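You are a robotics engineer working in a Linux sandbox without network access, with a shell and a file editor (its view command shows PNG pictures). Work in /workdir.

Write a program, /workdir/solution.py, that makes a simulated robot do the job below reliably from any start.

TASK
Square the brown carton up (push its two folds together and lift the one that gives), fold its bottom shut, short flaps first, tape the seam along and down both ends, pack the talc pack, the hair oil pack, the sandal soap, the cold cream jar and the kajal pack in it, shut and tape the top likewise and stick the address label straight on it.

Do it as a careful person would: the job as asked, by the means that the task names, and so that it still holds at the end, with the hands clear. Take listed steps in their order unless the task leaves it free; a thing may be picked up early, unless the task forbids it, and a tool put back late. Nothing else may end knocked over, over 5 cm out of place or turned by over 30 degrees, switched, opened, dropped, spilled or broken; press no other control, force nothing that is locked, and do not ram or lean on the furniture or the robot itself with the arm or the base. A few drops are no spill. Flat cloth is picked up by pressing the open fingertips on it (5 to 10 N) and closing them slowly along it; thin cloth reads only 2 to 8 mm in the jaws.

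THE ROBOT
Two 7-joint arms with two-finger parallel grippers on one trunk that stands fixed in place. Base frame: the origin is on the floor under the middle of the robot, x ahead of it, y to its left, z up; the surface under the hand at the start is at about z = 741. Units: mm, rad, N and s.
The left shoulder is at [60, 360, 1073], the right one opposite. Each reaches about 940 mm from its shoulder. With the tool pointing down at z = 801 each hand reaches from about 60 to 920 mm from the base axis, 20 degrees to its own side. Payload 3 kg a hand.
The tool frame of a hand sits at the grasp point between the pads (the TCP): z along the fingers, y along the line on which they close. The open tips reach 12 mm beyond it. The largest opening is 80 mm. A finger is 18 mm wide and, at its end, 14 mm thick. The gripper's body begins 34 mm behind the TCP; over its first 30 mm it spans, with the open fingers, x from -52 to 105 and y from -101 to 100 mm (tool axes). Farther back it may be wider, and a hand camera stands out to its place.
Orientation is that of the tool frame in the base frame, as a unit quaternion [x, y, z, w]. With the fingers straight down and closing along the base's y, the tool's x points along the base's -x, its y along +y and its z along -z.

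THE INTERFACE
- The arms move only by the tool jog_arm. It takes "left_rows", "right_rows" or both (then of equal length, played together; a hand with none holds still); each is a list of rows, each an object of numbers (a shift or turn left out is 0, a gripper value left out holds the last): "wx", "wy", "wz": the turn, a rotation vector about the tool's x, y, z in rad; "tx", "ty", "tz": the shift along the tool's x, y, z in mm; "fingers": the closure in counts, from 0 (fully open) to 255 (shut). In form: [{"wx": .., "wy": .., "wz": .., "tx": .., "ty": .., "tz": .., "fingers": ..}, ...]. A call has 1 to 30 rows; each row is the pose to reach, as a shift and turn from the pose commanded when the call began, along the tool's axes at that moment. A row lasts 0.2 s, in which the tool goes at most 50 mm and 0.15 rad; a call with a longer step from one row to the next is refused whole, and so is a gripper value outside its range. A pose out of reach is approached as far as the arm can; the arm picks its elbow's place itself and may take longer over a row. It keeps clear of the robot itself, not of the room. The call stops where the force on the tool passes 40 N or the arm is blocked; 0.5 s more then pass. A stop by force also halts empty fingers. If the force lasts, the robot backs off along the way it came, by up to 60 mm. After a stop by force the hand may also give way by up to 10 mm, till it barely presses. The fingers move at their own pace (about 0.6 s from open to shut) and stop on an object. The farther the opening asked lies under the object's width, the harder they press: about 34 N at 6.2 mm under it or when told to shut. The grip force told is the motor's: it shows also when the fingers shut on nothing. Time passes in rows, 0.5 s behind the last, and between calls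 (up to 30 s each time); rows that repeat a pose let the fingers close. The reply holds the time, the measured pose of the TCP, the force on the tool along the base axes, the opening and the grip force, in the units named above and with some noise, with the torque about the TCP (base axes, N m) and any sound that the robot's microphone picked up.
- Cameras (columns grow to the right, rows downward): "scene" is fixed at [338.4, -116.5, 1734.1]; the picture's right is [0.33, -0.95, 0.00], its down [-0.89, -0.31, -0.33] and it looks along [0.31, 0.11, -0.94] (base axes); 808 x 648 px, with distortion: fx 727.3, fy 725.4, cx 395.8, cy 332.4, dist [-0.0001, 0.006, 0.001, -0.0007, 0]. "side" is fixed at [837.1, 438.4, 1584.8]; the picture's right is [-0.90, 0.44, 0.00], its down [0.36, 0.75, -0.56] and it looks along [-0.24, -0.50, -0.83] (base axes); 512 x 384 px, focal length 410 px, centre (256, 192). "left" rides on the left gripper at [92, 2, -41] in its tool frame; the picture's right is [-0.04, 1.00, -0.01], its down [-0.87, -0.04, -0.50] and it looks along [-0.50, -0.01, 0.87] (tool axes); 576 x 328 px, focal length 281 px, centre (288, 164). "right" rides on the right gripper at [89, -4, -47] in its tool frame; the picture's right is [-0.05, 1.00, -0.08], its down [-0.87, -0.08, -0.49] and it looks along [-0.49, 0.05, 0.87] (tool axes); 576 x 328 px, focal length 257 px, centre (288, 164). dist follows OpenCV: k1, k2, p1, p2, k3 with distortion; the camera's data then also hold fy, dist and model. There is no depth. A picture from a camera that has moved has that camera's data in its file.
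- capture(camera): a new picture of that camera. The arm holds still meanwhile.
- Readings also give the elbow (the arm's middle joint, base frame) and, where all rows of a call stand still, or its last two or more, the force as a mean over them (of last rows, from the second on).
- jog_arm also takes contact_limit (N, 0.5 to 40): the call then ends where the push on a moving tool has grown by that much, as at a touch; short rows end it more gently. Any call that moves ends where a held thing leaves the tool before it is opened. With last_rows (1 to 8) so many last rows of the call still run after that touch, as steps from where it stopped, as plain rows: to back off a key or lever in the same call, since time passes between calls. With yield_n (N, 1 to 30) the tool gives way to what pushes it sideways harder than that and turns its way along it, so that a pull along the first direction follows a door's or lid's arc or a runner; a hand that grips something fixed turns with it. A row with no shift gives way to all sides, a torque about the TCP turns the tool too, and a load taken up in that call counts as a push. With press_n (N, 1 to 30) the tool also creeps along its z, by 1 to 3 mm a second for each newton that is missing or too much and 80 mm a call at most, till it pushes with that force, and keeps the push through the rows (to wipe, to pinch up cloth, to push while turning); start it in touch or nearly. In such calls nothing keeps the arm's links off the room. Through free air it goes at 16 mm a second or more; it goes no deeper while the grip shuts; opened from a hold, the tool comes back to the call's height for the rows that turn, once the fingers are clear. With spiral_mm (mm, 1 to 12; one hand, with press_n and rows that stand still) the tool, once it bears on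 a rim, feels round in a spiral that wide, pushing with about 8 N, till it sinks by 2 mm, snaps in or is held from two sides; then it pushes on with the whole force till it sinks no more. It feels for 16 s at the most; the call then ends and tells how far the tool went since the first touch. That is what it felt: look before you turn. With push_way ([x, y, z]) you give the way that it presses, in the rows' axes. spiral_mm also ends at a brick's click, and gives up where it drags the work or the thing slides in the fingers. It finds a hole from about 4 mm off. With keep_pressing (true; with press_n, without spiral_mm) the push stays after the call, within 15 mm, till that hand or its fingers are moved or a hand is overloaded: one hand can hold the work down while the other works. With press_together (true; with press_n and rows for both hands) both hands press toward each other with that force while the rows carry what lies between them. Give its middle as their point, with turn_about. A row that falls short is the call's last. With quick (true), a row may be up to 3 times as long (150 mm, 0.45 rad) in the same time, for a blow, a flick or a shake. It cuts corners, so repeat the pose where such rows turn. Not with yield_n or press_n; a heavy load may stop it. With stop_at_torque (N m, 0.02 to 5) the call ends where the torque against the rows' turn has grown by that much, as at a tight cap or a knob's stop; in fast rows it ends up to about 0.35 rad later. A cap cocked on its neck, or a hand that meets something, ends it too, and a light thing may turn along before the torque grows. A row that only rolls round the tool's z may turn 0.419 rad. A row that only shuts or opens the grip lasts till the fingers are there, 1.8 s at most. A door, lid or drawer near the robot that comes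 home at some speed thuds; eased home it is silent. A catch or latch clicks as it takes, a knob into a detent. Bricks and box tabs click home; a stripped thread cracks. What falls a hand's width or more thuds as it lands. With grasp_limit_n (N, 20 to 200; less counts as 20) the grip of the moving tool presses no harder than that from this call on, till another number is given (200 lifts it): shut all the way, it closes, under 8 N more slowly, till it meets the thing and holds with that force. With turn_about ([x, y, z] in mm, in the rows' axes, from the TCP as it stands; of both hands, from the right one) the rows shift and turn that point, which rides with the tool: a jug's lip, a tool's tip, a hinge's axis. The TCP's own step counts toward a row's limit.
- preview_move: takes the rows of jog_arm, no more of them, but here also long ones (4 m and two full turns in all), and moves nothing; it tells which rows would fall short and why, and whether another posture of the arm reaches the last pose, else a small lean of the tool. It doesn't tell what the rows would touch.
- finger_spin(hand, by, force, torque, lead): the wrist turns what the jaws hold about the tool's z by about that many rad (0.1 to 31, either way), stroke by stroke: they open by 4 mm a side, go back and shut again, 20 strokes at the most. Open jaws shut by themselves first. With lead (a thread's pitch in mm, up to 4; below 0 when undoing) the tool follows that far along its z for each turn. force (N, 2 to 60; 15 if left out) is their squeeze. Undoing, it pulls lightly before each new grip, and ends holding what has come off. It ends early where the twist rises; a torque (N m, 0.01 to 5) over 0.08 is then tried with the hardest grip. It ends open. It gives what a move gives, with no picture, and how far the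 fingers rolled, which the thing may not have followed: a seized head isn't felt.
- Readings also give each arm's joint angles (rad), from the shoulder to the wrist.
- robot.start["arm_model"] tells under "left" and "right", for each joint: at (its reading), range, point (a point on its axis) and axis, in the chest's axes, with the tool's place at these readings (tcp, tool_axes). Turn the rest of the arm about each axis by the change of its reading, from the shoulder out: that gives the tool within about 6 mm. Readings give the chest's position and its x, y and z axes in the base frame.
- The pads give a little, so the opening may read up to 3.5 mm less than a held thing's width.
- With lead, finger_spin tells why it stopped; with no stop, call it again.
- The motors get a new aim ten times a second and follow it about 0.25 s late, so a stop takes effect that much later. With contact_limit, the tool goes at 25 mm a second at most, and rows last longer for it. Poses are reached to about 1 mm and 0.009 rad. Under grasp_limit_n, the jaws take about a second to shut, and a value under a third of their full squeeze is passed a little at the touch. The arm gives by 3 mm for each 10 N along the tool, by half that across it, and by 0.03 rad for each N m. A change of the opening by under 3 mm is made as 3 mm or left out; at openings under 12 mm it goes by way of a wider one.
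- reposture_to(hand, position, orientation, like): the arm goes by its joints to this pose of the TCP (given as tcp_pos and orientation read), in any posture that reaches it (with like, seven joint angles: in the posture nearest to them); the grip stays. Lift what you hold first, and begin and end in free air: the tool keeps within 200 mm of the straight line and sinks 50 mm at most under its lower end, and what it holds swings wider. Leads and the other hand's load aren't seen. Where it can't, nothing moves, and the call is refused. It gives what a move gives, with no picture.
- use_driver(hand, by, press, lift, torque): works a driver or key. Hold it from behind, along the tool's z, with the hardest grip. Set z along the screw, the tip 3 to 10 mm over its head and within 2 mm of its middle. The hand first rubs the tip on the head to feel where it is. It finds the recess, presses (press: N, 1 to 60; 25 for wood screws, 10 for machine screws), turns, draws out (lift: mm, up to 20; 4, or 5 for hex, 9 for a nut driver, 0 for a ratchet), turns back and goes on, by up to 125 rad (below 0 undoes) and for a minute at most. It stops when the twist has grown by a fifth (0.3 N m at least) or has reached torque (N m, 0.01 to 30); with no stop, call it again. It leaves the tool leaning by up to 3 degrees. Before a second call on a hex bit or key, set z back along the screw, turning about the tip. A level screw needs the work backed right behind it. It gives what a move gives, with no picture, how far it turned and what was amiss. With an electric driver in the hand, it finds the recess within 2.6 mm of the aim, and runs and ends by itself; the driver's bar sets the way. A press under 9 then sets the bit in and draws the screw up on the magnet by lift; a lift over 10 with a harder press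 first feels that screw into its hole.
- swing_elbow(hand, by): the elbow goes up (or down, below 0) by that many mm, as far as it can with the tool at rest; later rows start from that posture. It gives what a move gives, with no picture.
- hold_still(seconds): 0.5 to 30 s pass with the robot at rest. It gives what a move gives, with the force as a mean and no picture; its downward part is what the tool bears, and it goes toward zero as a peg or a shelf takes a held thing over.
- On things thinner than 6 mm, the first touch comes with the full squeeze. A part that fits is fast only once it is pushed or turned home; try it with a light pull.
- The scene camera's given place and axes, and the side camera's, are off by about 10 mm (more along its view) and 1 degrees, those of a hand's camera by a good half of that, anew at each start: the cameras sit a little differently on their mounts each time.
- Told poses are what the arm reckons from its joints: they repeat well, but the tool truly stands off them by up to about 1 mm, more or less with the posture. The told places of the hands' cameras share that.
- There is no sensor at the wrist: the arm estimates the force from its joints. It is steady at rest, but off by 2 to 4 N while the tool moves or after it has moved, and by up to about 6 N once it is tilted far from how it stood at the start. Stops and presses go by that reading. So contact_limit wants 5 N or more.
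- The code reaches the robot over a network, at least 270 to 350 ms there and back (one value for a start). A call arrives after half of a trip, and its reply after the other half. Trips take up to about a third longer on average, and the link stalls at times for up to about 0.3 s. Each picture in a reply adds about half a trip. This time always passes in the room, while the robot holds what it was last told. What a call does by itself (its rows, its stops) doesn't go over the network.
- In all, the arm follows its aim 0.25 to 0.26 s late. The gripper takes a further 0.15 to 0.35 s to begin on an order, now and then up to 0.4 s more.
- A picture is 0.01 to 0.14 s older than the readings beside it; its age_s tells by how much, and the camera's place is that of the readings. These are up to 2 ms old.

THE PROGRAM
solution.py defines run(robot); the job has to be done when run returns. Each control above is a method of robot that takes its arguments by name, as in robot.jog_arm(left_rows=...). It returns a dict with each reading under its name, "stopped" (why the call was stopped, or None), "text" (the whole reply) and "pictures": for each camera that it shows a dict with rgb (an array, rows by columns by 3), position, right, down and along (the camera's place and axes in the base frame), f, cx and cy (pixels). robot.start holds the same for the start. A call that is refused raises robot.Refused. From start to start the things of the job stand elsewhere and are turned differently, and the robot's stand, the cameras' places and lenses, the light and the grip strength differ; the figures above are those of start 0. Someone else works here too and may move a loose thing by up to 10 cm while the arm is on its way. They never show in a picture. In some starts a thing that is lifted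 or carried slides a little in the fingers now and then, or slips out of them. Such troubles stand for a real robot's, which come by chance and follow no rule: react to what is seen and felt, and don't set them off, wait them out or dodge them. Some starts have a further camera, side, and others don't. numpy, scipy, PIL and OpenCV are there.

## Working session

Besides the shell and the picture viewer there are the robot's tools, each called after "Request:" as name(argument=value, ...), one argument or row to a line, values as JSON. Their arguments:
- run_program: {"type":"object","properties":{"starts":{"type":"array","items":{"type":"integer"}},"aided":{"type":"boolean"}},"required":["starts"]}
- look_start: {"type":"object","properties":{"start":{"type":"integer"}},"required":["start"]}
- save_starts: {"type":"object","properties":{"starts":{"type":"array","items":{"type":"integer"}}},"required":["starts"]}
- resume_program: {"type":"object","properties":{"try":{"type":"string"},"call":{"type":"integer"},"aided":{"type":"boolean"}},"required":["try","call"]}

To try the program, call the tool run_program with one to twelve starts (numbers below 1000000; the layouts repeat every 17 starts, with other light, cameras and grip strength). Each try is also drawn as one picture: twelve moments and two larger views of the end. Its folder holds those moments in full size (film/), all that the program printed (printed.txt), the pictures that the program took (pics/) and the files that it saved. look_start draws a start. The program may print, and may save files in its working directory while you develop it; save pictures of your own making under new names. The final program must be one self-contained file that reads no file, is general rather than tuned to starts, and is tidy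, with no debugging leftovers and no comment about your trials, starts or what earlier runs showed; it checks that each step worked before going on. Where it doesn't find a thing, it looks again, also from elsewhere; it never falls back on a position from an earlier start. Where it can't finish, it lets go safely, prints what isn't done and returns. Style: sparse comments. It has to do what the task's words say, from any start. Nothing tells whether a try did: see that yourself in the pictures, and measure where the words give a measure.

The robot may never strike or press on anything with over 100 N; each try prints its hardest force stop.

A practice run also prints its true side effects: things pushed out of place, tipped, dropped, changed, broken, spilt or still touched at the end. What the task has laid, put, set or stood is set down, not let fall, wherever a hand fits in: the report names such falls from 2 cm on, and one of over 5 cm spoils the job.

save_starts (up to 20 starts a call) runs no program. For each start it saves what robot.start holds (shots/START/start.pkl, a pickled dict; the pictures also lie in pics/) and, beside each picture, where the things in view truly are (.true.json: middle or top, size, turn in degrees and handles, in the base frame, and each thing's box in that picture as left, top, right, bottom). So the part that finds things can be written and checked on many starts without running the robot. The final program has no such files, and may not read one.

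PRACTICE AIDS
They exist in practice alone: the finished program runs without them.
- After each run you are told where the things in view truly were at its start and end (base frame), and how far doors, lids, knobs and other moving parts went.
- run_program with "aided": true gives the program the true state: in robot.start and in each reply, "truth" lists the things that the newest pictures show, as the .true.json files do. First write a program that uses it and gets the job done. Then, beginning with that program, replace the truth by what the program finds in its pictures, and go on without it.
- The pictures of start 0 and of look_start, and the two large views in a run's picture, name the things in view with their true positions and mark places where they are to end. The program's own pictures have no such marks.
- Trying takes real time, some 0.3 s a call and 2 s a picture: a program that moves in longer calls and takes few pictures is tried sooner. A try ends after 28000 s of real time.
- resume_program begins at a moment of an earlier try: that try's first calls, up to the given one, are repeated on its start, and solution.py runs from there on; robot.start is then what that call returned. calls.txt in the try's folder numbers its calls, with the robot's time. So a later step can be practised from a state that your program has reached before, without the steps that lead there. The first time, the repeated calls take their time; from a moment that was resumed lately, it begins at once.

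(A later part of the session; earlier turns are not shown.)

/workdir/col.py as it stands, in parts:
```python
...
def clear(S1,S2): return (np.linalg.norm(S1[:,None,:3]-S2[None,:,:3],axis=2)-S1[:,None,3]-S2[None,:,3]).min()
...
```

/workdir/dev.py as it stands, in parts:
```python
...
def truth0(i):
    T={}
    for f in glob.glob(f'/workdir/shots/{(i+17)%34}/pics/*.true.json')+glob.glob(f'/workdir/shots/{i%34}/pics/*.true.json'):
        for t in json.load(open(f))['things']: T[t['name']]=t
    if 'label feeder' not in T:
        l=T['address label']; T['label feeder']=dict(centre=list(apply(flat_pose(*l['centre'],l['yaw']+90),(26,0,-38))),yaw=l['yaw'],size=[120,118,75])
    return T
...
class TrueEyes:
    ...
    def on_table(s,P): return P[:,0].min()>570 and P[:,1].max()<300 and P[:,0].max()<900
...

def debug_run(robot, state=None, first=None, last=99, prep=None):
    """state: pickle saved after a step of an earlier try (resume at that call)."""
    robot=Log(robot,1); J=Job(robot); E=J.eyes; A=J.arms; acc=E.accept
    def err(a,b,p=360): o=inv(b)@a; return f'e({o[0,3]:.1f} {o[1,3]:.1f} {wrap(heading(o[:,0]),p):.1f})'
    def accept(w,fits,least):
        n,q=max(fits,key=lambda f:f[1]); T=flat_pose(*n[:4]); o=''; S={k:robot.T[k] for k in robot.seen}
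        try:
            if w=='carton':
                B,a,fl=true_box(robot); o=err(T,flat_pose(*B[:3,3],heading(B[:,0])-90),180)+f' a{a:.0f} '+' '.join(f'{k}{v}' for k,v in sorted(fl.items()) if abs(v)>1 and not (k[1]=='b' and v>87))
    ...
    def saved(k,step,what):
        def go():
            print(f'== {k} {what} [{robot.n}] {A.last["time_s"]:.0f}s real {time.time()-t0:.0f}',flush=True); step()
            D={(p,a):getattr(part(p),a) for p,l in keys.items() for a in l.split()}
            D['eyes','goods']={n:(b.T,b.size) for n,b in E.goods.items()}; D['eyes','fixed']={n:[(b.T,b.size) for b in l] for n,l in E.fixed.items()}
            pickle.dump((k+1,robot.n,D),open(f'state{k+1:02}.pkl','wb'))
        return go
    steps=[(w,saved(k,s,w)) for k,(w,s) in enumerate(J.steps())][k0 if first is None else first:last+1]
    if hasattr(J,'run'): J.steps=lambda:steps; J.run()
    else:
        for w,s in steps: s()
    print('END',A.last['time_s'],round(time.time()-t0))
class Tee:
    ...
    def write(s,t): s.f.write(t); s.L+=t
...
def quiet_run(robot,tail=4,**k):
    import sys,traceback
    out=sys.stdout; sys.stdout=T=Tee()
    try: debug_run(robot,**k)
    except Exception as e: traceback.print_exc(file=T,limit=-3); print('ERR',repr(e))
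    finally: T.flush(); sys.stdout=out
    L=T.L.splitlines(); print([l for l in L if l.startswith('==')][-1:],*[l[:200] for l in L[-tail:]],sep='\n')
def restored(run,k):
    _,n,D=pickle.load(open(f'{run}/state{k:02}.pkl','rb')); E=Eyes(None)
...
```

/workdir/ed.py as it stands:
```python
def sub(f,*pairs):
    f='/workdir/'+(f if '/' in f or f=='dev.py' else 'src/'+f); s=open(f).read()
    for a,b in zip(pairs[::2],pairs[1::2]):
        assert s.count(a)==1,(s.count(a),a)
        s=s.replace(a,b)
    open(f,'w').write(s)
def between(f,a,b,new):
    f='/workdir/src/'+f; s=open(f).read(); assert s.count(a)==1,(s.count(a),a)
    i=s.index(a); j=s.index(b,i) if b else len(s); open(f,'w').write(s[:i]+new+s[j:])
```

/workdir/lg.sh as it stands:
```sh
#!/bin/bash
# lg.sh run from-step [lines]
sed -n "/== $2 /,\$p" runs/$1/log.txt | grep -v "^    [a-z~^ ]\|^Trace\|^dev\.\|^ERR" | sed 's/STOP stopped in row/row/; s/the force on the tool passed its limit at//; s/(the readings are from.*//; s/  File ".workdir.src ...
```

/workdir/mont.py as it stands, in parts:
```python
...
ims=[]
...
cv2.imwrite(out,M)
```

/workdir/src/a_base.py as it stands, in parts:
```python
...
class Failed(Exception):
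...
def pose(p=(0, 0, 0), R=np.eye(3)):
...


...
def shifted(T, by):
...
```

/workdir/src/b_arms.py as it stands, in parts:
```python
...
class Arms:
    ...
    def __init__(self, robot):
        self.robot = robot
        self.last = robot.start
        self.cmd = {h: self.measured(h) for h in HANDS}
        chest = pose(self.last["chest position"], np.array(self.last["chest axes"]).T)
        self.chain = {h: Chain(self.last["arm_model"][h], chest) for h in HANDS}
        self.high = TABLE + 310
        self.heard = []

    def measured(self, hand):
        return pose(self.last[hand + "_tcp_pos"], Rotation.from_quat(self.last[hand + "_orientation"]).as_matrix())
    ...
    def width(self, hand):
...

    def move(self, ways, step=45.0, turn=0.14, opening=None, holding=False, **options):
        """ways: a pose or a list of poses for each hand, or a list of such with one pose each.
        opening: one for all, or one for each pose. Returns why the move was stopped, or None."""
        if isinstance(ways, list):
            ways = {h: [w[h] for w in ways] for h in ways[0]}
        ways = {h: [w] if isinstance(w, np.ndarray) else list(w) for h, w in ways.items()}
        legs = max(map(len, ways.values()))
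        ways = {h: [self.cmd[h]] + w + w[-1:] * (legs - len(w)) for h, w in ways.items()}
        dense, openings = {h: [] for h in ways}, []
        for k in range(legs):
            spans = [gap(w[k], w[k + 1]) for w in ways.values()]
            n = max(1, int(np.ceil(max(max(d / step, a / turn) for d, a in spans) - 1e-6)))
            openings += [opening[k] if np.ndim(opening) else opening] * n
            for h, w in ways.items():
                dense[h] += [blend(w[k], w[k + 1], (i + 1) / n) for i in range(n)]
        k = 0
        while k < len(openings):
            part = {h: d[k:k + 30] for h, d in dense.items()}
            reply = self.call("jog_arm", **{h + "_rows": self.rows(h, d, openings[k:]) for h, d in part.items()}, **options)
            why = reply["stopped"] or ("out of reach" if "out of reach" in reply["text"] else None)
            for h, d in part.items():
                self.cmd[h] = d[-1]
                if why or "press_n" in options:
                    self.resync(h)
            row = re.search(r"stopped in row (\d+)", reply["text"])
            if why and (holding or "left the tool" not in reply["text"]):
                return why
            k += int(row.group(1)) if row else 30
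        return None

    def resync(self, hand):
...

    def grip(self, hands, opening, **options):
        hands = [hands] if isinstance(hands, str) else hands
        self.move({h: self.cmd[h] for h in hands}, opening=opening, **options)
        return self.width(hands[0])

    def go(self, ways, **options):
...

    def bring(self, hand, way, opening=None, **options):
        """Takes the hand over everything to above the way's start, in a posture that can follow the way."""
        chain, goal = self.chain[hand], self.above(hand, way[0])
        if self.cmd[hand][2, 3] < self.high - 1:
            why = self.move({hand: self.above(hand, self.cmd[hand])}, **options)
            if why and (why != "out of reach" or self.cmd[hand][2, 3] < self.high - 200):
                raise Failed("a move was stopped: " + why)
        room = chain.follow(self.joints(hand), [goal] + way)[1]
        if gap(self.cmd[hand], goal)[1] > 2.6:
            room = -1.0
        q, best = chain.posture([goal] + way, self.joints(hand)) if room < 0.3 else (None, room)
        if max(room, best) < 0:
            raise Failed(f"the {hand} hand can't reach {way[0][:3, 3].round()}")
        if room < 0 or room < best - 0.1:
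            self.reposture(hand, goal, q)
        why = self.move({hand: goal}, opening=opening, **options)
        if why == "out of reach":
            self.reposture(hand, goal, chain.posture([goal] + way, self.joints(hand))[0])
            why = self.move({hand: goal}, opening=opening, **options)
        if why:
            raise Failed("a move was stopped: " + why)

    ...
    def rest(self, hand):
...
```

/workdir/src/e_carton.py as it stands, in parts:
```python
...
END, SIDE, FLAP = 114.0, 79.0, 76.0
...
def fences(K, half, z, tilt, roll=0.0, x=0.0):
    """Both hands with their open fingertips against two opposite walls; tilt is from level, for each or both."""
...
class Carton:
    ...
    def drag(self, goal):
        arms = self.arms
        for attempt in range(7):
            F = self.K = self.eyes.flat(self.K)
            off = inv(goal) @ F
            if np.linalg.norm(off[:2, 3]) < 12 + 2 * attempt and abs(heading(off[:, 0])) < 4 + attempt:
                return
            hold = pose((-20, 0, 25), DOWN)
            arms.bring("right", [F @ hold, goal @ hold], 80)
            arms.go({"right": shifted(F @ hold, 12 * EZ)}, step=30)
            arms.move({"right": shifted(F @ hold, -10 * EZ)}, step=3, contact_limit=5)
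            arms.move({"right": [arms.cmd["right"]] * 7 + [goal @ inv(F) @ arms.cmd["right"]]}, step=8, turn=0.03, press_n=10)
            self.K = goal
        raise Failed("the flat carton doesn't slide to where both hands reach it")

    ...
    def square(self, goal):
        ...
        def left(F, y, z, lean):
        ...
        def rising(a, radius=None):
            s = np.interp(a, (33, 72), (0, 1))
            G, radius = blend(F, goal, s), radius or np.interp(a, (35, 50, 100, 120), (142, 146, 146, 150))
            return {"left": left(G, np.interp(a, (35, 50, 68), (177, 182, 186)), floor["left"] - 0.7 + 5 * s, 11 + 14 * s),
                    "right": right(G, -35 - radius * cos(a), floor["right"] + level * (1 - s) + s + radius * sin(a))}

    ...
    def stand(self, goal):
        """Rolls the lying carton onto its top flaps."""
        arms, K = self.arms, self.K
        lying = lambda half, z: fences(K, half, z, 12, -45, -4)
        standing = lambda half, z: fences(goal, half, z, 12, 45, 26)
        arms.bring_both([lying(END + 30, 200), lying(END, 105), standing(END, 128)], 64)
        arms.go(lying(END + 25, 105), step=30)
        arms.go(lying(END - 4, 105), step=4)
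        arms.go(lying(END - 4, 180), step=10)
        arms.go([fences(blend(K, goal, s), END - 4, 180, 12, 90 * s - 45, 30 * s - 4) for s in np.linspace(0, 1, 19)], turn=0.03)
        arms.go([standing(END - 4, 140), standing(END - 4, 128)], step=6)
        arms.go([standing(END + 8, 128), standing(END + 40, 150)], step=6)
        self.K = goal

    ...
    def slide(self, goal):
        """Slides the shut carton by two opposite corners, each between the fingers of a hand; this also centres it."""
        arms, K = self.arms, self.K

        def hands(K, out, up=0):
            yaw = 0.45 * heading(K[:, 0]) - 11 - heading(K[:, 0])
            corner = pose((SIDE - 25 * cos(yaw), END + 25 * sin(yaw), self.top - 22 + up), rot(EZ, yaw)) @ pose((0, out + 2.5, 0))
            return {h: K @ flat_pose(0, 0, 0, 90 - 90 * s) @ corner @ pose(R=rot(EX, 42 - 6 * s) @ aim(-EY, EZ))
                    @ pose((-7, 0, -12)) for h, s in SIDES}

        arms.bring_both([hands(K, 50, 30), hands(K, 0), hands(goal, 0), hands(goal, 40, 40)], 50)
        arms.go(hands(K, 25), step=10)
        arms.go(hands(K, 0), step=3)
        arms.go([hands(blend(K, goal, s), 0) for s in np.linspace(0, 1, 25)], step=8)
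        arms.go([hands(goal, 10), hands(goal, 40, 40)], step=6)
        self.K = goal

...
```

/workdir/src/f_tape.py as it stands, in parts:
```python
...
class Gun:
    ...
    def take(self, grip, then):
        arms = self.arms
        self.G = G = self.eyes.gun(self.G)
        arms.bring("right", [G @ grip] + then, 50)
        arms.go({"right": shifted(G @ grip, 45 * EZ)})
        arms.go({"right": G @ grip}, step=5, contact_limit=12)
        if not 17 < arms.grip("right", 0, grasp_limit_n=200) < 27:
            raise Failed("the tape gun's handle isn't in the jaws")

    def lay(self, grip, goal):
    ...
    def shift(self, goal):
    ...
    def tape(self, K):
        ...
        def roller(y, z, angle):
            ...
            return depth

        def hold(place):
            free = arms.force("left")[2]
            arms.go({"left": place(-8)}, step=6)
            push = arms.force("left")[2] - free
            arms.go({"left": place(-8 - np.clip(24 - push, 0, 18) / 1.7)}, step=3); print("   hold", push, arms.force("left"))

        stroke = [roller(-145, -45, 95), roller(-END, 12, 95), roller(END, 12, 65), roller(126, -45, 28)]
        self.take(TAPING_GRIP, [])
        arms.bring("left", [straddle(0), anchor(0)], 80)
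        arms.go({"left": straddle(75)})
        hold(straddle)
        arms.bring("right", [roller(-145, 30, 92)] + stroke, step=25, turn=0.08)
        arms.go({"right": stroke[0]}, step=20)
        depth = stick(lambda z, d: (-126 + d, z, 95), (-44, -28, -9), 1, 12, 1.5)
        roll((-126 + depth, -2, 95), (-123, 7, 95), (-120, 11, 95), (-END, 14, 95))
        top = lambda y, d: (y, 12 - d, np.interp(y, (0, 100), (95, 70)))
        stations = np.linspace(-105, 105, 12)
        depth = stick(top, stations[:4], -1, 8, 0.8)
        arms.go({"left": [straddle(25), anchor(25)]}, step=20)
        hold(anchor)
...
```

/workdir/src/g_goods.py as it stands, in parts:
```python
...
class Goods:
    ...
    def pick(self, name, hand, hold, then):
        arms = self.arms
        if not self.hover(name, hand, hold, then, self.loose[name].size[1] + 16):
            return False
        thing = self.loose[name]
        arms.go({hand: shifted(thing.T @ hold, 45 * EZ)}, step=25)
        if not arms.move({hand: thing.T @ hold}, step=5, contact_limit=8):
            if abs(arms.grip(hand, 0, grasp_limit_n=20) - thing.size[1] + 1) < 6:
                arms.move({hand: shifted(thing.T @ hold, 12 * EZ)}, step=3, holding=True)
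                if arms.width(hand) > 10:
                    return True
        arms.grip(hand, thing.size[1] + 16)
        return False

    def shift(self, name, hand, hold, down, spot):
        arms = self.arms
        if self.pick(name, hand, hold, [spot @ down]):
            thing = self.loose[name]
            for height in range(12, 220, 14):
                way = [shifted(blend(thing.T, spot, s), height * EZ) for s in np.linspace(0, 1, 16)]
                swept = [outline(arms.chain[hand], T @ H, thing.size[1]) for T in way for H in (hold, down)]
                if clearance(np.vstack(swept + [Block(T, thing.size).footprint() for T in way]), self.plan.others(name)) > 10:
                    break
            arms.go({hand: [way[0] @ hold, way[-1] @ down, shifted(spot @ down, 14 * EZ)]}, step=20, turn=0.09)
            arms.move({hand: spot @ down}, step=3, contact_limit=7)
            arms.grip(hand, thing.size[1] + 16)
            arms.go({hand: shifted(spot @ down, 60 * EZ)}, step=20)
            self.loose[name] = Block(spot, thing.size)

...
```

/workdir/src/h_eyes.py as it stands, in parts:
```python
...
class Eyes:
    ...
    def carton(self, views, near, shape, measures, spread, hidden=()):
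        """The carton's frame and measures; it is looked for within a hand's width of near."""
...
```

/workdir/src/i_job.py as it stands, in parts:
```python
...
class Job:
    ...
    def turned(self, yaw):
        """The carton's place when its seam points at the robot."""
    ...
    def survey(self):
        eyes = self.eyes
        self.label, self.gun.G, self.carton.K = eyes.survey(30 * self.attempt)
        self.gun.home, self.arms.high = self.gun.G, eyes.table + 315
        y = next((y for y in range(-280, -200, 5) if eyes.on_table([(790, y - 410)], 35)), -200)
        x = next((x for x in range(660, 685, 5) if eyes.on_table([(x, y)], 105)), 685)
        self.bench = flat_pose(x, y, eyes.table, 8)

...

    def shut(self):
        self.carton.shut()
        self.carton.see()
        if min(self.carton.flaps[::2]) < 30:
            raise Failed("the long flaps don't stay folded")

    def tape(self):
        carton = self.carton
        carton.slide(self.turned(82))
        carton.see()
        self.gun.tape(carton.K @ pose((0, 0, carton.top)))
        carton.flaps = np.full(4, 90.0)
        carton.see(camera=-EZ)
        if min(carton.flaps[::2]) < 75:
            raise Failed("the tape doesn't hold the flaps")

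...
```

```bash
cd /workdir
python - <<'E'
from ed import *
sub('b_arms.py','''        self.heard = []

    def measured''','''        self.heard, self.taken = [], {}

    def measured''',
'''            self.heard += re.findall(r"\\w+", sounds)
        return reply
''','''            self.heard += re.findall(r"\\w+", sounds)
        for hand in [h for h in self.taken if self.width(h) < 8 or "left the tool" in reply["text"] and h + "_rows" in args]:
            del self.taken[hand]
            self.resync(hand)
            raise Failed(f"what the {hand} hand held has slipped out")
        return reply
''','opening=None, holding=False, **options):','opening=None, **options):',
'if why and (holding or "left the tool" not in reply["text"]):','if why and "left the tool" not in reply["text"]:',
'''    def grip(self, hands, opening, **options):
        hands = [hands] if isinstance(hands, str) else hands
        self.move({h: self.cmd[h] for h in hands}, opening=opening, **options)
        return self.width(hands[0])
''','''    def grip(self, hand, opening, **options):
        self.taken.pop(hand, None)
        self.move({hand: self.cmd[hand]}, opening=opening, **options)

    def take(self, hand, width, force):
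        self.grip(hand, 0, grasp_limit_n=force)
        if abs(self.width(hand) + 1 - width) > 6:
            self.grip(hand, width + 16)
            raise Failed(f"the {hand} hand has missed its hold")
        self.taken[hand] = self.cmd[hand]

    def set_down(self, hand, goal, play=16):
        self.go({hand: shifted(goal, 16 * EZ)}, step=22, turn=0.08)
        self.move({hand: shifted(goal, -EZ)}, step=4, contact_limit=8)
        self.grip(hand, self.width(hand) + play)
        self.go({hand: shifted(goal, 70 * EZ)}, step=22)

    def let_go(self):
        """Backs both hands off, and sets what they hold down where it was taken."""
        for hand in HANDS:
            self.resync(hand)
            if self.width(hand) < 8:
                self.grip(hand, 30)
            if hand not in self.taken and self.cmd[hand][2, 3] < self.high - 50:
                self.move({hand: self.cmd[hand] @ pose((0, 0, -50))}, step=10)
        for hand in sorted(HANDS, key=self.taken.__contains__):
            if hand in self.taken:
                self.bring(hand, [self.taken[hand]], step=22, turn=0.08)
                self.set_down(hand, self.taken[hand])
            self.rest(hand)
''')
sub('f_tape.py','''        if not 17 < arms.grip("right", 0, grasp_limit_n=200) < 27:
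            raise Failed("the tape gun's handle isn't in the jaws")
''','''        arms.take("right", 22, 200)
''','''        arms = self.arms
        arms.go({"right": shifted(goal @ grip, 22 * EZ)}, step=22, turn=0.08)
        arms.move({"right": goal @ grip}, step=4, contact_limit=9)
        arms.grip("right", 55)
        arms.go({"right": shifted(goal @ grip, 70 * EZ)}, step=25)
''','''        self.arms.set_down("right", goal @ grip, 33)
''','roller(-145, -45, 95)','roller(-140, -45, 95)','roller(-145, 30, 92)','roller(-140, 30, 92)')
between('g_goods.py','''        if not arms.move({hand: thing.T @ hold}, step=5, contact_limit=8):''','    def shift(self, name, hand','''        arms.go({hand: thing.T @ hold}, step=5, contact_limit=8)
        arms.take(hand, thing.size[1], 20)
        arms.go({hand: shifted(thing.T @ hold, 12 * EZ)}, step=3)
        return True

''')
sub('g_goods.py',''', shifted(spot @ down, 14 * EZ)]}, step=20, turn=0.09)
            arms.move({hand: spot @ down}, step=3, contact_limit=7)
            arms.grip(hand, thing.size[1] + 16)
            arms.go({hand: shifted(spot @ down, 60 * EZ)}, step=20)
''',''']}, step=20, turn=0.09)
            arms.set_down(hand, spot @ down)
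''')
sub('e_carton.py','''            return {"left": left(G, np.interp(a, (35, 50, 68), (177, 182, 186)), floor["left"] - 0.7 + 5 * s, 11 + 14 * s),''',
'''            y, z = np.interp(a, (35, 50, 68), (177, 182, 186)), np.interp(a, (13, 33, 72), (0, 2, 6.5))
            return {"left": left(G, y, floor["left"] + z, 11 + 14 * s),''',
'standing(END + 40, 150)], step=6)','fences(goal, END + 35, 150, 20, 45)], step=6)','hands(goal, 40, 40)], 50)','hands(goal, 28, 40)], 50)','hands(goal, 40, 40)], step=6)','hands(goal, 28, 40)], step=6)')
sub('i_job.py','range(660, 685, 5) if eyes.on_table([(x, y)], 105)), 685)','range(660, 680, 5) if eyes.on_table([(x, y)], 92)), 680)')
s=open('src/i_job.py').read()+'''
    def manage(self, what, step):
        for self.attempt in range(4):
            try:
                step()
                return True
            except (Failed, self.arms.robot.Refused) as trouble:
                print(f"Trying to {what}: {trouble}.")
            try:
                self.arms.let_go()
            except (Failed, self.arms.robot.Refused) as trouble:
                print(f"Letting go: {trouble}.")
        return False

    def run(self):
        steps = self.steps()
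        while steps and self.manage(*steps[0]):
            del steps[0]
        print("Not done: " + "; ".join(what for what, _ in steps) + "." if steps else "The parcel is packed, taped and labelled.")


def run(robot):
    Job(robot).run()
'''
open('src/i_job.py','w').write(s)
sub('dev.py','''    if hasattr(J,'run'): J.steps=lambda:steps; J.run()''','''    if retry: J.steps=lambda:steps; J.run()''','last=99, prep=None):','last=99, prep=None, retry=True):',
'''real {time.time()-t0:.0f}',flush=True); step()
''','''real {time.time()-t0:.0f}',flush=True)
            try: step()
            except Exception as e:
                import traceback
                print('   !!',*[f'{os.path.basename(f.filename)[2:-3]}:{f.lineno}' for f in traceback.extract_tb(e.__traceback__)[1:]]); raise
''',
'''print([l for l in L if l.startswith('==')][-1:],*[l[:200] for l in L[-tail:]],sep='\\n')''','''print(*[l[:110] for l in L[:-tail] if l.startswith(('Trying','Letting','Not done'))][:6],*[l[:200] for l in L[-tail:]],sep='\\n')''')
E
grep -n "grip(" src/*.py | grep -v "def " | cut -c1-110
```

```text
src/b_arms.py:88:        self.grip(hand, 0, grasp_limit_n=force)
src/b_arms.py:90:            self.grip(hand, width + 16)
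src/b_arms.py:97:        self.grip(hand, self.width(hand) + play)
src/b_arms.py:105:                self.grip(hand, 30)
src/e_carton.py:95:        arms.grip("left", 48)
src/e_carton.py:221:        arms.grip("right", 0, grasp_limit_n=20)
src/e_carton.py:223:        arms.grip("right", 36)
src/e_carton.py:257:        arms.grip("right", 24, grasp_limit_n=200)
src/e_carton.py:261:        arms.grip("right", 40)
src/g_goods.py:224:                arms.grip("right", arms.width("right") + 8)
src/g_goods.py:237:        arms.grip("right", 55)
src/i_job.py:103:        arms.grip("left", 0, grasp_limit_n=20)
src/i_job.py:113:        arms.grip("left", 16)
```

```bash
cd /workdir; python - <<'E'
from ed import *
sub('i_job.py','''    def shut(self):
        self.carton.shut()
''','''    def shut(self):
        if self.attempt:
            self.carton.see()
        self.carton.shut()
''','''        carton = self.carton
        carton.slide(self.turned(82))
        carton.see()
''','''        carton = self.carton
        if self.attempt:
            carton.see()
        if np.any(np.greater(gap(carton.K, self.turned(82)), (10, 0.08))):
            carton.slide(self.turned(82))
            carton.see()
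''')
E
```

```text
(no output)
```

Request:
run_program(
  starts=[13,113,39],
  aided=true,
)

```text
start 13: the program ran to its end; ended at 1327 s after 562 calls; force stops 0; side effects: none; picture: runs/082_start13/film.png
truly, at the start (base frame, mm): brown carton middle [754.0, -189.0, 735.0], turned -78.0 degrees; talc pack middle [846.0, -1.0, 747.0], turned -8.0 degrees; brown carton inside top [713.0, -198.0, 811.0], turned -78.0 degrees; hair oil pack middle [584.0, 14.0, 750.0], turned 125.0 degrees; sandal soap middle [597.0, 115.0, 746.0], turned 62.0 degrees; cold cream jar middle [683.0, 210.0, 751.0], turned -65.0 degrees; kajal pack middle [746.0, -17.0, 742.0], turned -84.0 degrees; address label middle [827.0, 122.0, 808.0], turned -84.0 degrees; brown carton front bottom flap middle [670.0, -207.0, 735.0], turned to 0.0 degrees (shut 90.0, open 0.0); brown carton left bottom flap middle [666.0, -172.0, 741.0], turned to 0.0 degrees (shut 90.0, open 0.0); brown carton back bottom flap middle [701.0, -353.0, 744.0], turned to 0.0 degrees (shut 90.0, open 0.0); brown carton right bottom flap middle [712.0, -387.0, 737.0], turned to -0.0 degrees (shut 90.0, open 0.0); label feeder middle [853.0, 125.0, 770.0], turned -84.0 degrees; brown carton left wall middle [747.0, -155.0, 741.0], turned to 2.0 degrees (shut 90.0, open 0.0); brown carton back wall middle [785.0, -336.0, 744.0], turned to 178.0 degrees (shut 90.0, open 0.0); brown carton left top flap middle [828.0, -138.0, 741.0], turned to 0.0 degrees (shut 90.0, open 0.0)
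truly, at the end (base frame, mm): brown carton middle [665.0, -202.0, 783.0], turned -9.0 degrees; talc pack middle [723.0, -283.0, 754.0], turned 81.0 degrees; brown carton inside top [653.0, -277.0, 741.0], turned -9.0 degrees; hair oil pack middle [585.0, -260.0, 757.0], turned -98.0 degrees; sandal soap middle [648.0, -268.0, 749.0], turned 81.0 degrees; cold cream jar middle [647.0, -265.0, 780.0], turned -24.0 degrees; kajal pack middle [711.0, -280.0, 778.0], turned 80.0 degrees; address label middle [658.0, -248.0, 833.0], turned -98.0 degrees; brown carton left top flap middle [580.0, -266.0, 827.0], turned to 90.0 degrees (shut 90.0, open 0.0); brown carton back top flap middle [648.0, -316.0, 831.0], turned to 90.2 degrees (shut 90.0, open 0.0); brown carton back wall middle [642.0, -354.0, 783.0], turned to 90.2 degrees (shut 90.0, open 0.0); brown carton left wall middle [543.0, -261.0, 783.0], turned to 89.8 degrees (shut 90.0, open 0.0); brown carton front top flap middle [659.0, -239.0, 831.0], turned to 90.3 degrees (shut 90.0, open 0.0); brown carton left bottom flap middle [580.0, -266.0, 738.0], turned to 89.7 degrees (shut 90.0, open 0.0); brown carton right top flap middle [726.0, -289.0, 827.0], turned to 90.0 degrees (shut 90.0, open 0.0); brown carton back bottom flap middle [648.0, -316.0, 735.0], turned to 90.0 degrees (shut 90.0, open 0.0)
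truly, parts that move: brown carton front bottom flap turns from 90 (shut) to 0 (open) degrees: 0 at the start, 0 to 90.3 on the way, 90 at the end; brown carton left bottom flap turns from 90 (shut) to 0 (open) degrees: 0 at the start, 0 to 101.1 on the way, 89.7 at the end; brown carton back bottom flap turns from 90 (shut) to 0 (open) degrees: 0 at the start, 0 to 90.3 on the way, 90 at the end; brown carton right bottom flap turns from 90 (shut) to 0 (open) degrees: -0 at the start, -0 to 100.4 on the way, 89.7 at the end; brown carton left wall turns from 90 (shut) to 0 (open) degrees: 2 at the start, 2 to 132.2 on the way, 89.8 at the end; brown carton back wall turns from 90 (shut) to 0 (open) degrees: 178 at the start, 47.8 to 178 on the way, 90.2 at the end; brown carton left top flap turns from 90 (shut) to 0 (open) degrees: 0 at the start, -33.6 to 106.3 on the way, 90 at the end; brown carton front top flap turns from 90 (shut) to 0 (open) degrees: 0 at the start, -34.8 to 90.3 on the way, 90.3 at the end
Trying to press the label down: the left hand can't reach [ 657. -248.  846.].
Trying to press the label down: the left hand can't reach [ 657. -248.  846.].
Trying to press the label down: the left hand can't reach [ 657. -248.  846.].
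Trying to press the label down: the left hand can't reach [ 657. -248.  846.].
Not done: press the label down; put the tape gun back.
END 1327.0 1139

start 113: the program ran to its end; ended at 910 s after 415 calls; force stops 0; side effects: none; picture: runs/082_start113/film.png
truly, at the start (base frame, mm): brown carton middle [766.0, -186.0, 735.0], turned -102.0 degrees; talc pack middle [652.0, 193.0, 749.0], turned -105.0 degrees; brown carton inside top [724.0, -178.0, 812.0], turned -102.0 degrees; hair oil pack middle [638.0, 47.0, 752.0], turned -121.0 degrees; sandal soap middle [746.0, 90.0, 748.0], turned -70.0 degrees; cold cream jar middle [760.0, 238.0, 751.0], turned 52.0 degrees; kajal pack middle [826.0, 2.0, 744.0], turned -104.0 degrees; address label middle [865.0, 155.0, 809.0], turned -71.0 degrees; brown carton back bottom flap middle [650.0, -315.0, 745.0], turned to 0.0 degrees (shut 90.0, open 0.0); brown carton right bottom flap middle [647.0, -351.0, 738.0], turned to -0.0 degrees (shut 90.0, open 0.0); brown carton front bottom flap middle [681.0, -169.0, 735.0], turned to 0.0 degrees (shut 90.0, open 0.0); brown carton left bottom flap middle [692.0, -135.0, 742.0], turned to 0.0 degrees (shut 90.0, open 0.0); brown carton back wall middle [735.0, -333.0, 745.0], turned to 178.0 degrees (shut 90.0, open 0.0); brown carton left wall middle [773.0, -152.0, 742.0], turned to 2.0 degrees (shut 90.0, open 0.0); brown carton back top flap middle [819.0, -351.0, 745.0], turned to 0.0 degrees (shut 90.0, open 0.0)
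truly, at the end (base frame, mm): brown carton middle [740.0, -271.0, 784.0], turned -85.0 degrees; talc pack middle [677.0, -351.0, 757.0], turned -174.0 degrees; brown carton inside top [663.0, -278.0, 741.0], turned -85.0 degrees; hair oil pack middle [665.0, -205.0, 760.0], turned -174.0 degrees; sandal soap middle [670.0, -275.0, 751.0], turned -174.0 degrees; cold cream jar middle [672.0, -271.0, 783.0], turned 36.0 degrees; kajal pack middle [899.0, -59.0, 744.0], turned -106.0 degrees; address label middle [865.0, 155.0, 809.0], turned -71.0 degrees; brown carton back top flap middle [565.0, -290.0, 863.0], turned to -35.4 degrees (shut 90.0, open 0.0); brown carton right top flap middle [675.0, -412.0, 860.0], turned to -33.7 degrees (shut 90.0, open 0.0); brown carton right wall middle [673.0, -391.0, 784.0], turned to 88.4 degrees (shut 90.0, open 0.0); brown carton back wall middle [587.0, -289.0, 784.0], turned to 91.6 degrees (shut 90.0, open 0.0); brown carton right bottom flap middle [669.0, -353.0, 739.0], turned to 89.8 degrees (shut 90.0, open 0.0)
truly, parts that move: brown carton back bottom flap turns from 90 (shut) to 0 (open) degrees: 0 at the start, 0 to 90.3 on the way, 90 at the end; brown carton right bottom flap turns from 90 (shut) to 0 (open) degrees: -0 at the start, -0 to 103.6 on the way, 89.8 at the end; brown carton front bottom flap turns from 90 (shut) to 0 (open) degrees: 0 at the start, 0 to 90.3 on the way, 90.1 at the end; brown carton left bottom flap turns from 90 (shut) to 0 (open) degrees: 0 at the start, 0 to 101.7 on the way, 89.8 at the end; brown carton back wall turns from 90 (shut) to 0 (open) degrees: 178 at the start, 47.8 to 178 on the way, 91.6 at the end; brown carton left wall turns from 90 (shut) to 0 (open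) degrees: 2 at the start, 2 to 132.2 on the way, 88.4 at the end; brown carton back top flap turns from 90 (shut) to 0 (open) degrees: 0 at the start, -35.6 to 1.9 on the way, -35.4 at the end; brown carton left top flap turns from 90 (shut) to 0 (open) degrees: 0 at the start, -34.1 to 0 on the way, -34.1 at the end
Trying to pack the kajal pack: no hand gets at the kajal pack.
Trying to pack the kajal pack: no hand gets at the kajal pack.
Trying to pack the kajal pack: no hand gets at the kajal pack.
Trying to pack the kajal pack: no hand gets at the kajal pack.
Not done: pack the kajal pack; raise the long flaps; fold the top shut; tape the top; stick the label on; pres
END 910.1 730

start 39: the program ran to its end; ended at 1433 s after 612 calls; force stops 0; side effects: none; picture: runs/082_start39/film.png
truly, at the start (base frame, mm): brown carton middle [691.0, -49.0, 737.0], turned -92.0 degrees; talc pack middle [832.0, 181.0, 750.0], turned 18.0 degrees; brown carton inside top [649.0, -48.0, 814.0], turned -92.0 degrees; hair oil pack middle [704.0, 165.0, 753.0], turned -66.0 degrees; sandal soap middle [546.0, 186.0, 749.0], turned -97.0 degrees; cold cream jar middle [554.0, 363.0, 751.0], turned -12.0 degrees; kajal pack middle [608.0, 247.0, 745.0], turned 86.0 degrees; address label middle [777.0, 316.0, 810.0], turned -80.0 degrees; brown carton back bottom flap middle [601.0, -196.0, 746.0], turned to 0.0 degrees (shut 90.0, open 0.0); brown carton front bottom flap middle [605.0, -47.0, 737.0], turned to 0.0 degrees (shut 90.0, open 0.0); brown carton left bottom flap middle [610.0, -12.0, 743.0], turned to 0.0 degrees (shut 90.0, open 0.0); brown carton back wall middle [687.0, -199.0, 746.0], turned to 178.0 degrees (shut 90.0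, open 0.0); brown carton left wall middle [692.0, -14.0, 743.0], turned to 2.0 degrees (shut 90.0, open 0.0); label feeder middle [803.0, 320.0, 773.0], turned -80.0 degrees; brown carton back top flap middle [773.0, -202.0, 746.0], turned to 0.0 degrees (shut 90.0, open 0.0); brown carton left top flap middle [775.0, -16.0, 743.0], turned to 0.0 degrees (shut 90.0, open 0.0)
truly, at the end (base frame, mm): brown carton middle [652.0, -179.0, 785.0], turned -8.0 degrees; talc pack middle [714.0, -248.0, 757.0], turned 81.0 degrees; brown carton inside top [641.0, -255.0, 743.0], turned -8.0 degrees; hair oil pack middle [574.0, -231.0, 760.0], turned -98.0 degrees; sandal soap middle [639.0, -239.0, 752.0], turned -98.0 degrees; cold cream jar middle [636.0, -238.0, 781.0], turned 12.0 degrees; kajal pack middle [703.0, -244.0, 782.0], turned 81.0 degrees; address label middle [645.0, -221.0, 836.0], turned -99.0 degrees; brown carton back top flap middle [638.0, -293.0, 833.0], turned to 90.2 degrees (shut 90.0, open 0.0); brown carton left top flap middle [570.0, -244.0, 829.0], turned to 90.0 degrees (shut 90.0, open 0.0); brown carton back wall middle [633.0, -331.0, 785.0], turned to 91.4 degrees (shut 90.0, open 0.0); brown carton left wall middle [532.0, -239.0, 785.0], turned to 88.6 degrees (shut 90.0, open 0.0); brown carton front top flap middle [646.0, -216.0, 833.0], turned to 90.3 degrees (shut 90.0, open 0.0)
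truly, parts that move: brown carton back bottom flap turns from 90 (shut) to 0 (open) degrees: 0 at the start, -0.8 to 90.3 on the way, 90 at the end; brown carton front bottom flap turns from 90 (shut) to 0 (open) degrees: 0 at the start, 0 to 90.3 on the way, 90 at the end; brown carton left bottom flap turns from 90 (shut) to 0 (open) degrees: 0 at the start, 0 to 104.2 on the way, 89.7 at the end; brown carton back wall turns from 90 (shut) to 0 (open) degrees: 178 at the start, 47.9 to 178 on the way, 91.4 at the end; brown carton left wall turns from 90 (shut) to 0 (open) degrees: 2 at the start, 2 to 132.1 on the way, 88.6 at the end; brown carton back top flap turns from 90 (shut) to 0 (open) degrees: 0 at the start, -44.9 to 90.3 on the way, 90.2 at the end; brown carton left top flap turns from 90 (shut) to 0 (open) degrees: 0 at the start, -35 to 104.5 on the way, 90 at the end; brown carton front top flap turns from 90 (shut) to 0 (open) degrees: 0 at the start, -35.8 to 90.3 on the way, 90.3 at the end
Trying to press the label down: the left hand can't reach [ 647. -223.  845.].
Trying to press the label down: the left hand can't reach [ 647. -223.  845.].
Trying to press the label down: the left hand can't reach [ 647. -222.  845.].
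Trying to press the label down: the left hand can't reach [ 647. -223.  845.].
Not done: press the label down; put the tape gun back.
END 1433.2 1216
```

```bash
cd /workdir; W=190 ./lg.sh 082_start39 5 120 | grep -v "touch$"
```

```text
== 5 tape the bottom [133] 337s real 242
 [147] see carton 643 -255 82 [174 -1 45 87 46 81] q87 e(-0.2 -0.1 -0.0) a89 bb47 fb47
 [149] see tape gun 650 -668 5 [0] q89 e(0.3 0.8 -0.1)
 hold 16.2 [-0.8 0. 20.6]
 -44:4.0:1 -28:4.0:2 -9:4.0:3 -105:0.6:4 -86:0.6:5 -67:0.6:6 -48:0.6:7 hold 16.5 [-4.9 2.3 22.4]
 -29:0.6:8 -10:0.6:9 10:0.6:10 29:0.6:11 48:0.6:12 67:0.6:13 86:0.6:14 105:0.6:15 -9:4.0:16 -27:4.0:17 -43:4.0:18 cut 34 cut 39 cut 44 [195] 463.2 jog_arm R [ 421.5 -221.2 1026.5] F[-3.7 -2.
 cut 49 [208] see carton 643 -251 81 [174 -2 82 89 82 89] q68 e(0.3 1.2 -0.6) a89 
== 6 turn the carton over [208] 495s real 401
 [226] see carton 644 -256 92 [100 1 1 0 -1 0] q86 e(0.8 -0.0 0.1) a89 
== 7 spread the long flaps [226] 543s real 453
 [241] see carton 643 -258 92 [100 0 -34 3 -35 0] q72 e(-1.0 -1.5 0.4) a89 bt-36 ft-36
== 8 turn the carton round [241] 575s real 475
 [253] see carton 665 -255 6 [100 2 -34 0 -34 0] q64 e(0.7 -0.6 -0.6) a89 bt-36 ft-36
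== 9 spread the short flaps [253] 608s real 506
 [266] see carton 665 -259 4 [100 2 -33 -34 -34 -33] q67 e(0.5 -0.6 -0.6) a89 bt-36 ft-36 lt-35 rt-34
== 10 pack the talc pack [266] 632s real 525
 [270] see talc pack 832 182 17 [103 52 31] q97 e(0.6 0.5 -0.5)
 drawn to [824.2 146.1]
 [275] see talc pack 863 111 18 [103 51 31] q100 e(1.6 0.6 -0.1)
 [279] see talc pack 863 111 18 [104 52 31] q100 e(1.5 0.1 -0.2)
 [295] see talc pack 780 55 25 [105 53 31] q100 e(-0.8 -1.7 -0.4)
 [304] see carton 661 -261 6 [100 0 -35 -34 -34 -42] q100 e(-3.2 -2.2 1.2) a89 bt-36 ft-36 lt-35 rt-34
 placed talc pack False 0.0 [ 0.4 -1.6 -1.8] [-0.4 0.7 0.5 2. -1.6 0.6 -1.9]
== 11 pack the hair oil pack [309] 724s real 593
 [315] see hair oil pack 704 162 109 [106 36 36] q100 e(-0.6 0.9 -0.5)
 [331] see hair oil pack 700 157 24 [108 37 36] q100 e(0.9 1.4 -0.6)
 [340] see carton 665 -258 5 [100 0 -36 -39 -34 -42] q100 e(0.3 0.1 0.6) a89 bt-36 ft-36 lt-35
 [342] 796.5 jog_arm R [ 670.1 -224.8 794.9] F[-2. -3. -2.2] w34.9 the right wrist leant on something, up to 5 N
 placed hair oil pack False 0.0 [-2. -3. -2.2] [-0.4 0.7 0.5 2.1 -0.5 -0. -2.8]
== 12 pack the sandal soap [345] 803s real 658
 widen False
 [354] see sandal soap 547 184 82 [78 51 28] q100 e(1.6 0.7 -0.5)
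 [363] see carton 667 -257 5 [100 0 -35 -43 -34 -37] q92 e(-0.5 -0.3 -0.0) a89 bt-36 ft-36 lt-35 rt-34
 placed sandal soap False 0.0 [-1. -0.4 -2.7] [-0.6 0.8 0.7 2. -1.5 0.4 -2. ]
== 13 pack the cold cream jar [368] 854s real 698
 [375] see cold cream jar 554 362 0 [44 43 33] q85 e(0.2 -1.0 0.0)
 [391] see cold cream jar 540 317 0 [43 46 33] q100 e(0.3 -2.0 0.0)
 [400] see carton 667 -257 5 [100 0 -35 -44 -34 -36] q81 e(-0.6 -0.6 0.0) a89 bt-36 ft-36 lt-35 rt-34
 placed cold cream jar False 0.0 [-0.1 -1.3 -2.9] [-0.6 0.8 0.7 2. -1.4 0.4 -2.1]
== 14 pack the kajal pack [405] 932s real 744
 [412] see kajal pack 611 246 86 [83 26 21] q80 e(-0.4 -3.0 0.1)
 [427] see kajal pack 622 237 24 [84 27 21] q87 e(-0.7 -3.4 -0.5)
 [436] see carton 667 -258 5 [100 0 -36 -44 -34 -38] q100 e(-0.4 -1.8 0.2) a89 bt-36 ft-36 lt-35 rt-34
 placed kajal pack False 0.0 [-0.7 -1.9 -0.9] [-0.4 0.7 0.6 2. -1.6 0.6 -2. ]
== 15 raise the long flaps [441] 1009s real 793
 [444] see carton 664 -255 5 [100 1 -38 -35 -38 -22] q94 e(-3.0 1.8 -0.1) a89 bt-36 ft-36 lt-35 rt-34
 [455] see carton 659 -256 8 [100 0 -1 -34 -37 -12] q94 e(-3.0 1.5 -0.3) a89 bt-36 lt-35 rt-34
 [468] see carton 660 -257 8 [100 1 -4 -37 0 -34] q96 e(0.2 -0.4 0.0) a89 ft-5 lt-35 rt-34
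== 16 fold the top shut [468] 1070s real 846
 [501] see carton 658 -256 8 [100 1 47 88 48 88] q100 e(0.4 -0.6 -0.2) a89 bt48 ft48 lt88 rt88
== 17 tape the top [501] 1175s real 936
 [515] see carton 644 -255 82 [100 1 46 80 47 81] q92 e(-0.1 -0.4 0.1) a89 bt48 ft48 lt88 rt88
 [517] see tape gun 650 -665 5 [0] q88 e(0.7 0.1 0.3)
 hold 14.1 [-3.5 0.8 23.1]
 -44:4.0:1 -28:4.0:2 -9:4.0:3 -105:0.6:4 -86:0.6:5 -67:0.6:6 -48:0.6:7 hold 16.8 [-7.4 6.1 23.4]
 -29:0.6:8 -10:0.6:9 10:0.6:10 29:0.6:11 48:0.6:12 67:0.6:13 86:0.6:14 105:0.6:15 -9:4.0:16 -27:4.0:17 [560] 1297.3 jog_arm R [ 371.1 -215. 907.4] F[-5.7 -3.7 -6.3] w22.0 heard: rip, snap, r
 -43:5.5:19 cut 34 cut 39 cut 44 [564] 1303.3 jog_arm R [ 423.6 -222.2 952. ] F[-4.2 -2.5 -4.7] w22.0 heard: snap
 cut 49 [577] see carton 644 -256 81 [100 0 78 90 78 88] q68 e(-0.4 0.5 -0.4) a89 bt90 ft90 lt90 rt90
== 18 stick the label on [577] 1335s real 1143
 [579] see address label 780 315 10 [1] q89 e(2.7 -1.7 0.3)
 [587] see carton 644 -256 82 [100 1 77 80 74 80] q90 e(-0.2 -0.0 0.0) a89 bt90 ft90 lt90 rt90
== 19 press the label down [596] 1393s real 1196
 [599] see label on the carton 647 -223 -9 [1] q94 e(2.4 -1.7 0.2)
 !! job:130 arms:156
Trying to press the label down: the left hand can't reach [ 647. -223. 845.].
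== 19 press the label down [601] 1403s real 1201
 [603] see label on the carton 647 -223 -9 [1] q95 e(2.5 -1.3 0.2)
 !! job:130 arms:156
Trying to press the label down: the left hand can't reach [ 647. -223. 845.].
== 19 press the label down [604] 1413s real 1206
 [606] see label on the carton 647 -222 -9 [1] q100 e(2.3 -1.1 0.2)
 !! job:130 arms:156
Trying to press the label down: the left hand can't reach [ 647. -222. 845.].
== 19 press the label down [607] 1423s real 1211
 [609] see label on the carton 647 -223 -9 [1] q98 e(2.5 -1.4 0.2)
 !! job:130 arms:156
Trying to press the label down: the left hand can't reach [ 647. -223. 845.].
Not done: press the label down; put the tape gun back.
END 1433.2 1216
```

```bash
cd /workdir; grep -n "kajal\|drawn\|== 1[04]" runs/082_start113/log.txt | cut -c1-160 | head -20; grep -h " -44:\| -29:" runs/082_start1*/log.txt | cut -c1-200; grep "label" runs/082_start13/log.txt | head -8
```

```text
8:   [32] see kajal pack 826 2 76 [86 23 20] q98 e(-0.5 0.3 0.1)
43:== 10 pack the talc pack [270] 605s real 505
56:   drawn to [696.8  90.3]
66:== 14 pack the kajal pack [396] 870s real 706
67:   [402] see kajal pack 826 3 76 [86 24 20] q89 e(-1.3 -0.0 0.3)
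68:   drawn to [731.1  57.5]
69:   [407] see kajal pack 872 117 95 [86 24 20] q2 e(-162.0 -74.0 21.4)
70:   [412] see kajal pack 900 -59 74 [86 24 20] q99 e(-0.2 1.2 -0.2)
72:Trying to pack the kajal pack: no hand gets at the kajal pack.
73:== 14 pack the kajal pack [413] 910s real 728
75:Trying to pack the kajal pack: no hand gets at the kajal pack.
76:== 14 pack the kajal pack [413] 910s real 728
78:Trying to pack the kajal pack: no hand gets at the kajal pack.
79:== 14 pack the kajal pack [413] 910s real 729
81:Trying to pack the kajal pack: no hand gets at the kajal pack.
82:Not done: pack the kajal pack; raise the long flaps; fold the top shut; tape the top; stick the label on; press the label down; put the tape gun back.
 -44:2.5:1 -28:2.5:2 -9:2.5:3 -105:3.0:4 -86:3.0:5 -67:3.0:6 -48:3.0:7   hold 13.299999999999999 [-5.8  3.4 22.9]
 -29:3.0:8 -10:3.0:9 10:3.0:10 29:3.0:11 48:3.0:12 67:3.0:13 86:3.0:14 105:3.0:15 -9:5.5:16 -27:5.5:17 -43:7.0:18 cut 34 cut 39 cut 44  [198] 441.5 jog_arm  R [ 425.3 -243.9 1027. ] F[-7.1  0.7 -4.6] 
 -44:1.0:1 -28:2.5:2 -9:2.5:3 -105:2.2:4 -86:2.2:5 -67:2.2:6 -48:2.2:7   hold 10.899999999999999 [-7.6  1.1 23.4]
 -29:2.2:8 -10:2.2:9 10:2.2:10 29:2.2:11 48:2.2:12 67:2.2:13 86:2.2:14 105:2.2:15 -9:2.5:16 -27:4.0:17 -43:4.0:18 cut 34 cut 39 cut 44  [201] 471.4 jog_arm  R [ 430.6 -245.7 1028.5] F[-5.3 -1.3  0.9] 
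 -44:4.0:1 -28:4.0:2 -9:4.0:3 -105:1.4:4 -86:2.2:5 -67:2.2:6 -48:2.2:7   hold 13.4 [-9.8  3.8 26.1]
 -29:2.2:8 -10:2.2:9 10:2.2:10 29:2.2:11 48:2.2:12 67:2.2:13 86:2.2:14 105:2.2:15 -9:5.5:16 -27:5.5:17 -43:5.5:18 cut 34 cut 39 cut 44  [515] 1201.8 jog_arm  R [ 434.6 -246.9  953.9] F[-2.2  0.3  1.7]
   [33] see address label 827 122 6 [1] q98 e(0.4 -0.3 0.3)
== 18 stick the label on [528] 1233s real 1064
   [530] see address label 828 122 6 [0] q96 e(0.5 -0.5 0.3)
== 19 press the label down [547] 1288s real 1117
   [550] see label on the carton 657 -248 -8 [1] q100 e(-0.8 0.0 -0.5)
Trying to press the label down: the left hand can't reach [ 657. -248.  846.].
== 19 press the label down [551] 1298s real 1123
   [553] see label on the carton 657 -248 -9 [1] q100 e(-0.6 -0.3 -0.5)
```

```bash
cd /workdir; python - <<'E'
from dev import *
names=set()
for i in range(17):
    T=truth0(i); names|=set(T)
print([n for n in names if 'carton' not in n]); print(T['red tape gun'] if 'red tape gun' in T else '', T[KAJAL])
E
cat exp/plansim.py; ls runs/082_start113/pics | tail -14; ls runs/082_start113/film
```

```text
['hair oil pack', 'talc pack', 'red tape gun', 'address label', 'cold cream jar', 'kajal pack', 'label feeder', 'sandal soap']
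 {'name': 'kajal pack', 'centre': [550.0, 136.0, 749.0], 'size': [82.0, 23.0, 19.0], 'yaw': -165.0, 'tilt': 0, 'foot_top_z': [739.0, 759.0], 'box': [231, 102, 273, 166]}
import sys; sys.path.insert(0,'/workdir')
from dev import *
class Sim(Goods):
    def shift(s,name,hand,hold,down,spot): s.log.append(f"S{hand[0]}:{name.split()[-2]}>{spot[0,3]:.0f},{spot[1,3]:.0f}"); s.loose[name]=Block(spot,s.loose[name].size)
    def draw(s,name,hand,hold,o,spot): s.log.append(f"D{hand[0]}:{name.split()[-2]}>{spot[0,3]:.0f},{spot[1,3]:.0f}(t{deg(np.arccos(-hold[2,2])):.0f})"); s.loose[name]=Block(spot,s.loose[name].size)
for i in eval(sys.argv[1]):
    t0=time.time(); r=Log(Fake(i%17),2); A=Arms(r); E=TrueEyes(A); T=truth0(i%17); E.table=T['talc pack']['foot_top_z'][0]; E.stock(i%17); pass
    x0=min(b.footprint()[:,0].min() for b in E.goods.values()); y1=max(310,T['label feeder']['centre'][1]+90); E.on_table=lambda Q:Q[:,0].min()>min(x0,555) and Q[:,1].max()<y1
    P=Sim(A,E); P.log=[]; t=T['brown carton']; E.fixed['carton']=[Block(flat_pose(*t['centre'][:2],E.table,t['yaw']+90)@pose((0,-75,0)),(248,370,13))]
    if i>=17:
        rng=np.random.default_rng(i); sizes={n:b.size for n,b in E.goods.items()}; E.goods.clear()
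        for n in GOODS:
            while 1:
                b=Block(flat_pose(rng.uniform(560,915),rng.uniform(-150,350),E.table,rng.uniform(0,180)),sizes[n])
                if np.hypot(b.T[0,3]-60,abs(b.T[1,3])-360)<888 and E.on_table(b.footprint()) and clearance(b.footprint(),P.plan.others(n))>15 and (b.T[0,3]<T['label feeder']['centre'][0] or abs(b.T[1,3]-T['label feeder']['centre'][1])>100): E.goods[n]=b; break
    W=flat_pose(660,-280,E.table,8); C=Carton(A,E); C.K=W
    try:
        zone=[Block(W,(270,500,100))]+P.plan.foresee(C.blocks()); F=E.fixed['carton'][0].T; G=W@pose((0,-40,0))
        P.make_room([Block(blend(F,G,u),(256,378,13)) for u in np.linspace(0.2,1,5)],zone); P.log.append('|')
        E.fixed['carton'][0].T=G; P.make_room(zone,[]); P.log.append('||')
        E.fixed['carton']=C.blocks()
        for n in GOODS:
            for k in range(7):
                if P.plan.packing_hold(n,P.loose[n].T) is not None: P.loose.pop(n); P.log.append('ok'); break
                P.ease(n,[])
            else: P.log.append('LOOP '+n)
    except Failed as e: P.log.append('FAIL '+str(e))
    if i<17 or any(l[:4] in('FAIL','LOOP') for l in P.log): print(i,*P.log,f'{time.time()-t0:.0f}s',*[f"{b.T[:2,3].round()}{heading(b.T[:,0]):.0f}" for b in list(P.loose.values())+E.fixed['feeder'][:1]*bool(P.loose)],flush=True)
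419_left.json
419_left.png
435_right.json
435_right.png
444_right.json
444_right.png
456_left.json
456_left.png
461_left.json
461_left.png
464_left.json
464_left.png
466_left.json
466_left.png
00_0s.png
01_44s.png
02_70s.png
03_109s.png
04_159s.png
05_205s.png
06_294s.png
07_364s.png
08_505s.png
09_700s.png
10_780s.png
11_910s.png
```

```bash
cd /workdir; cd runs/082_start113; python ../../mont.py ../../v/a.png 2 1.2 pics/456_left.png pics/461_left.png pics/464_left.png pics/466_left.png
```

```text
(no output)
```

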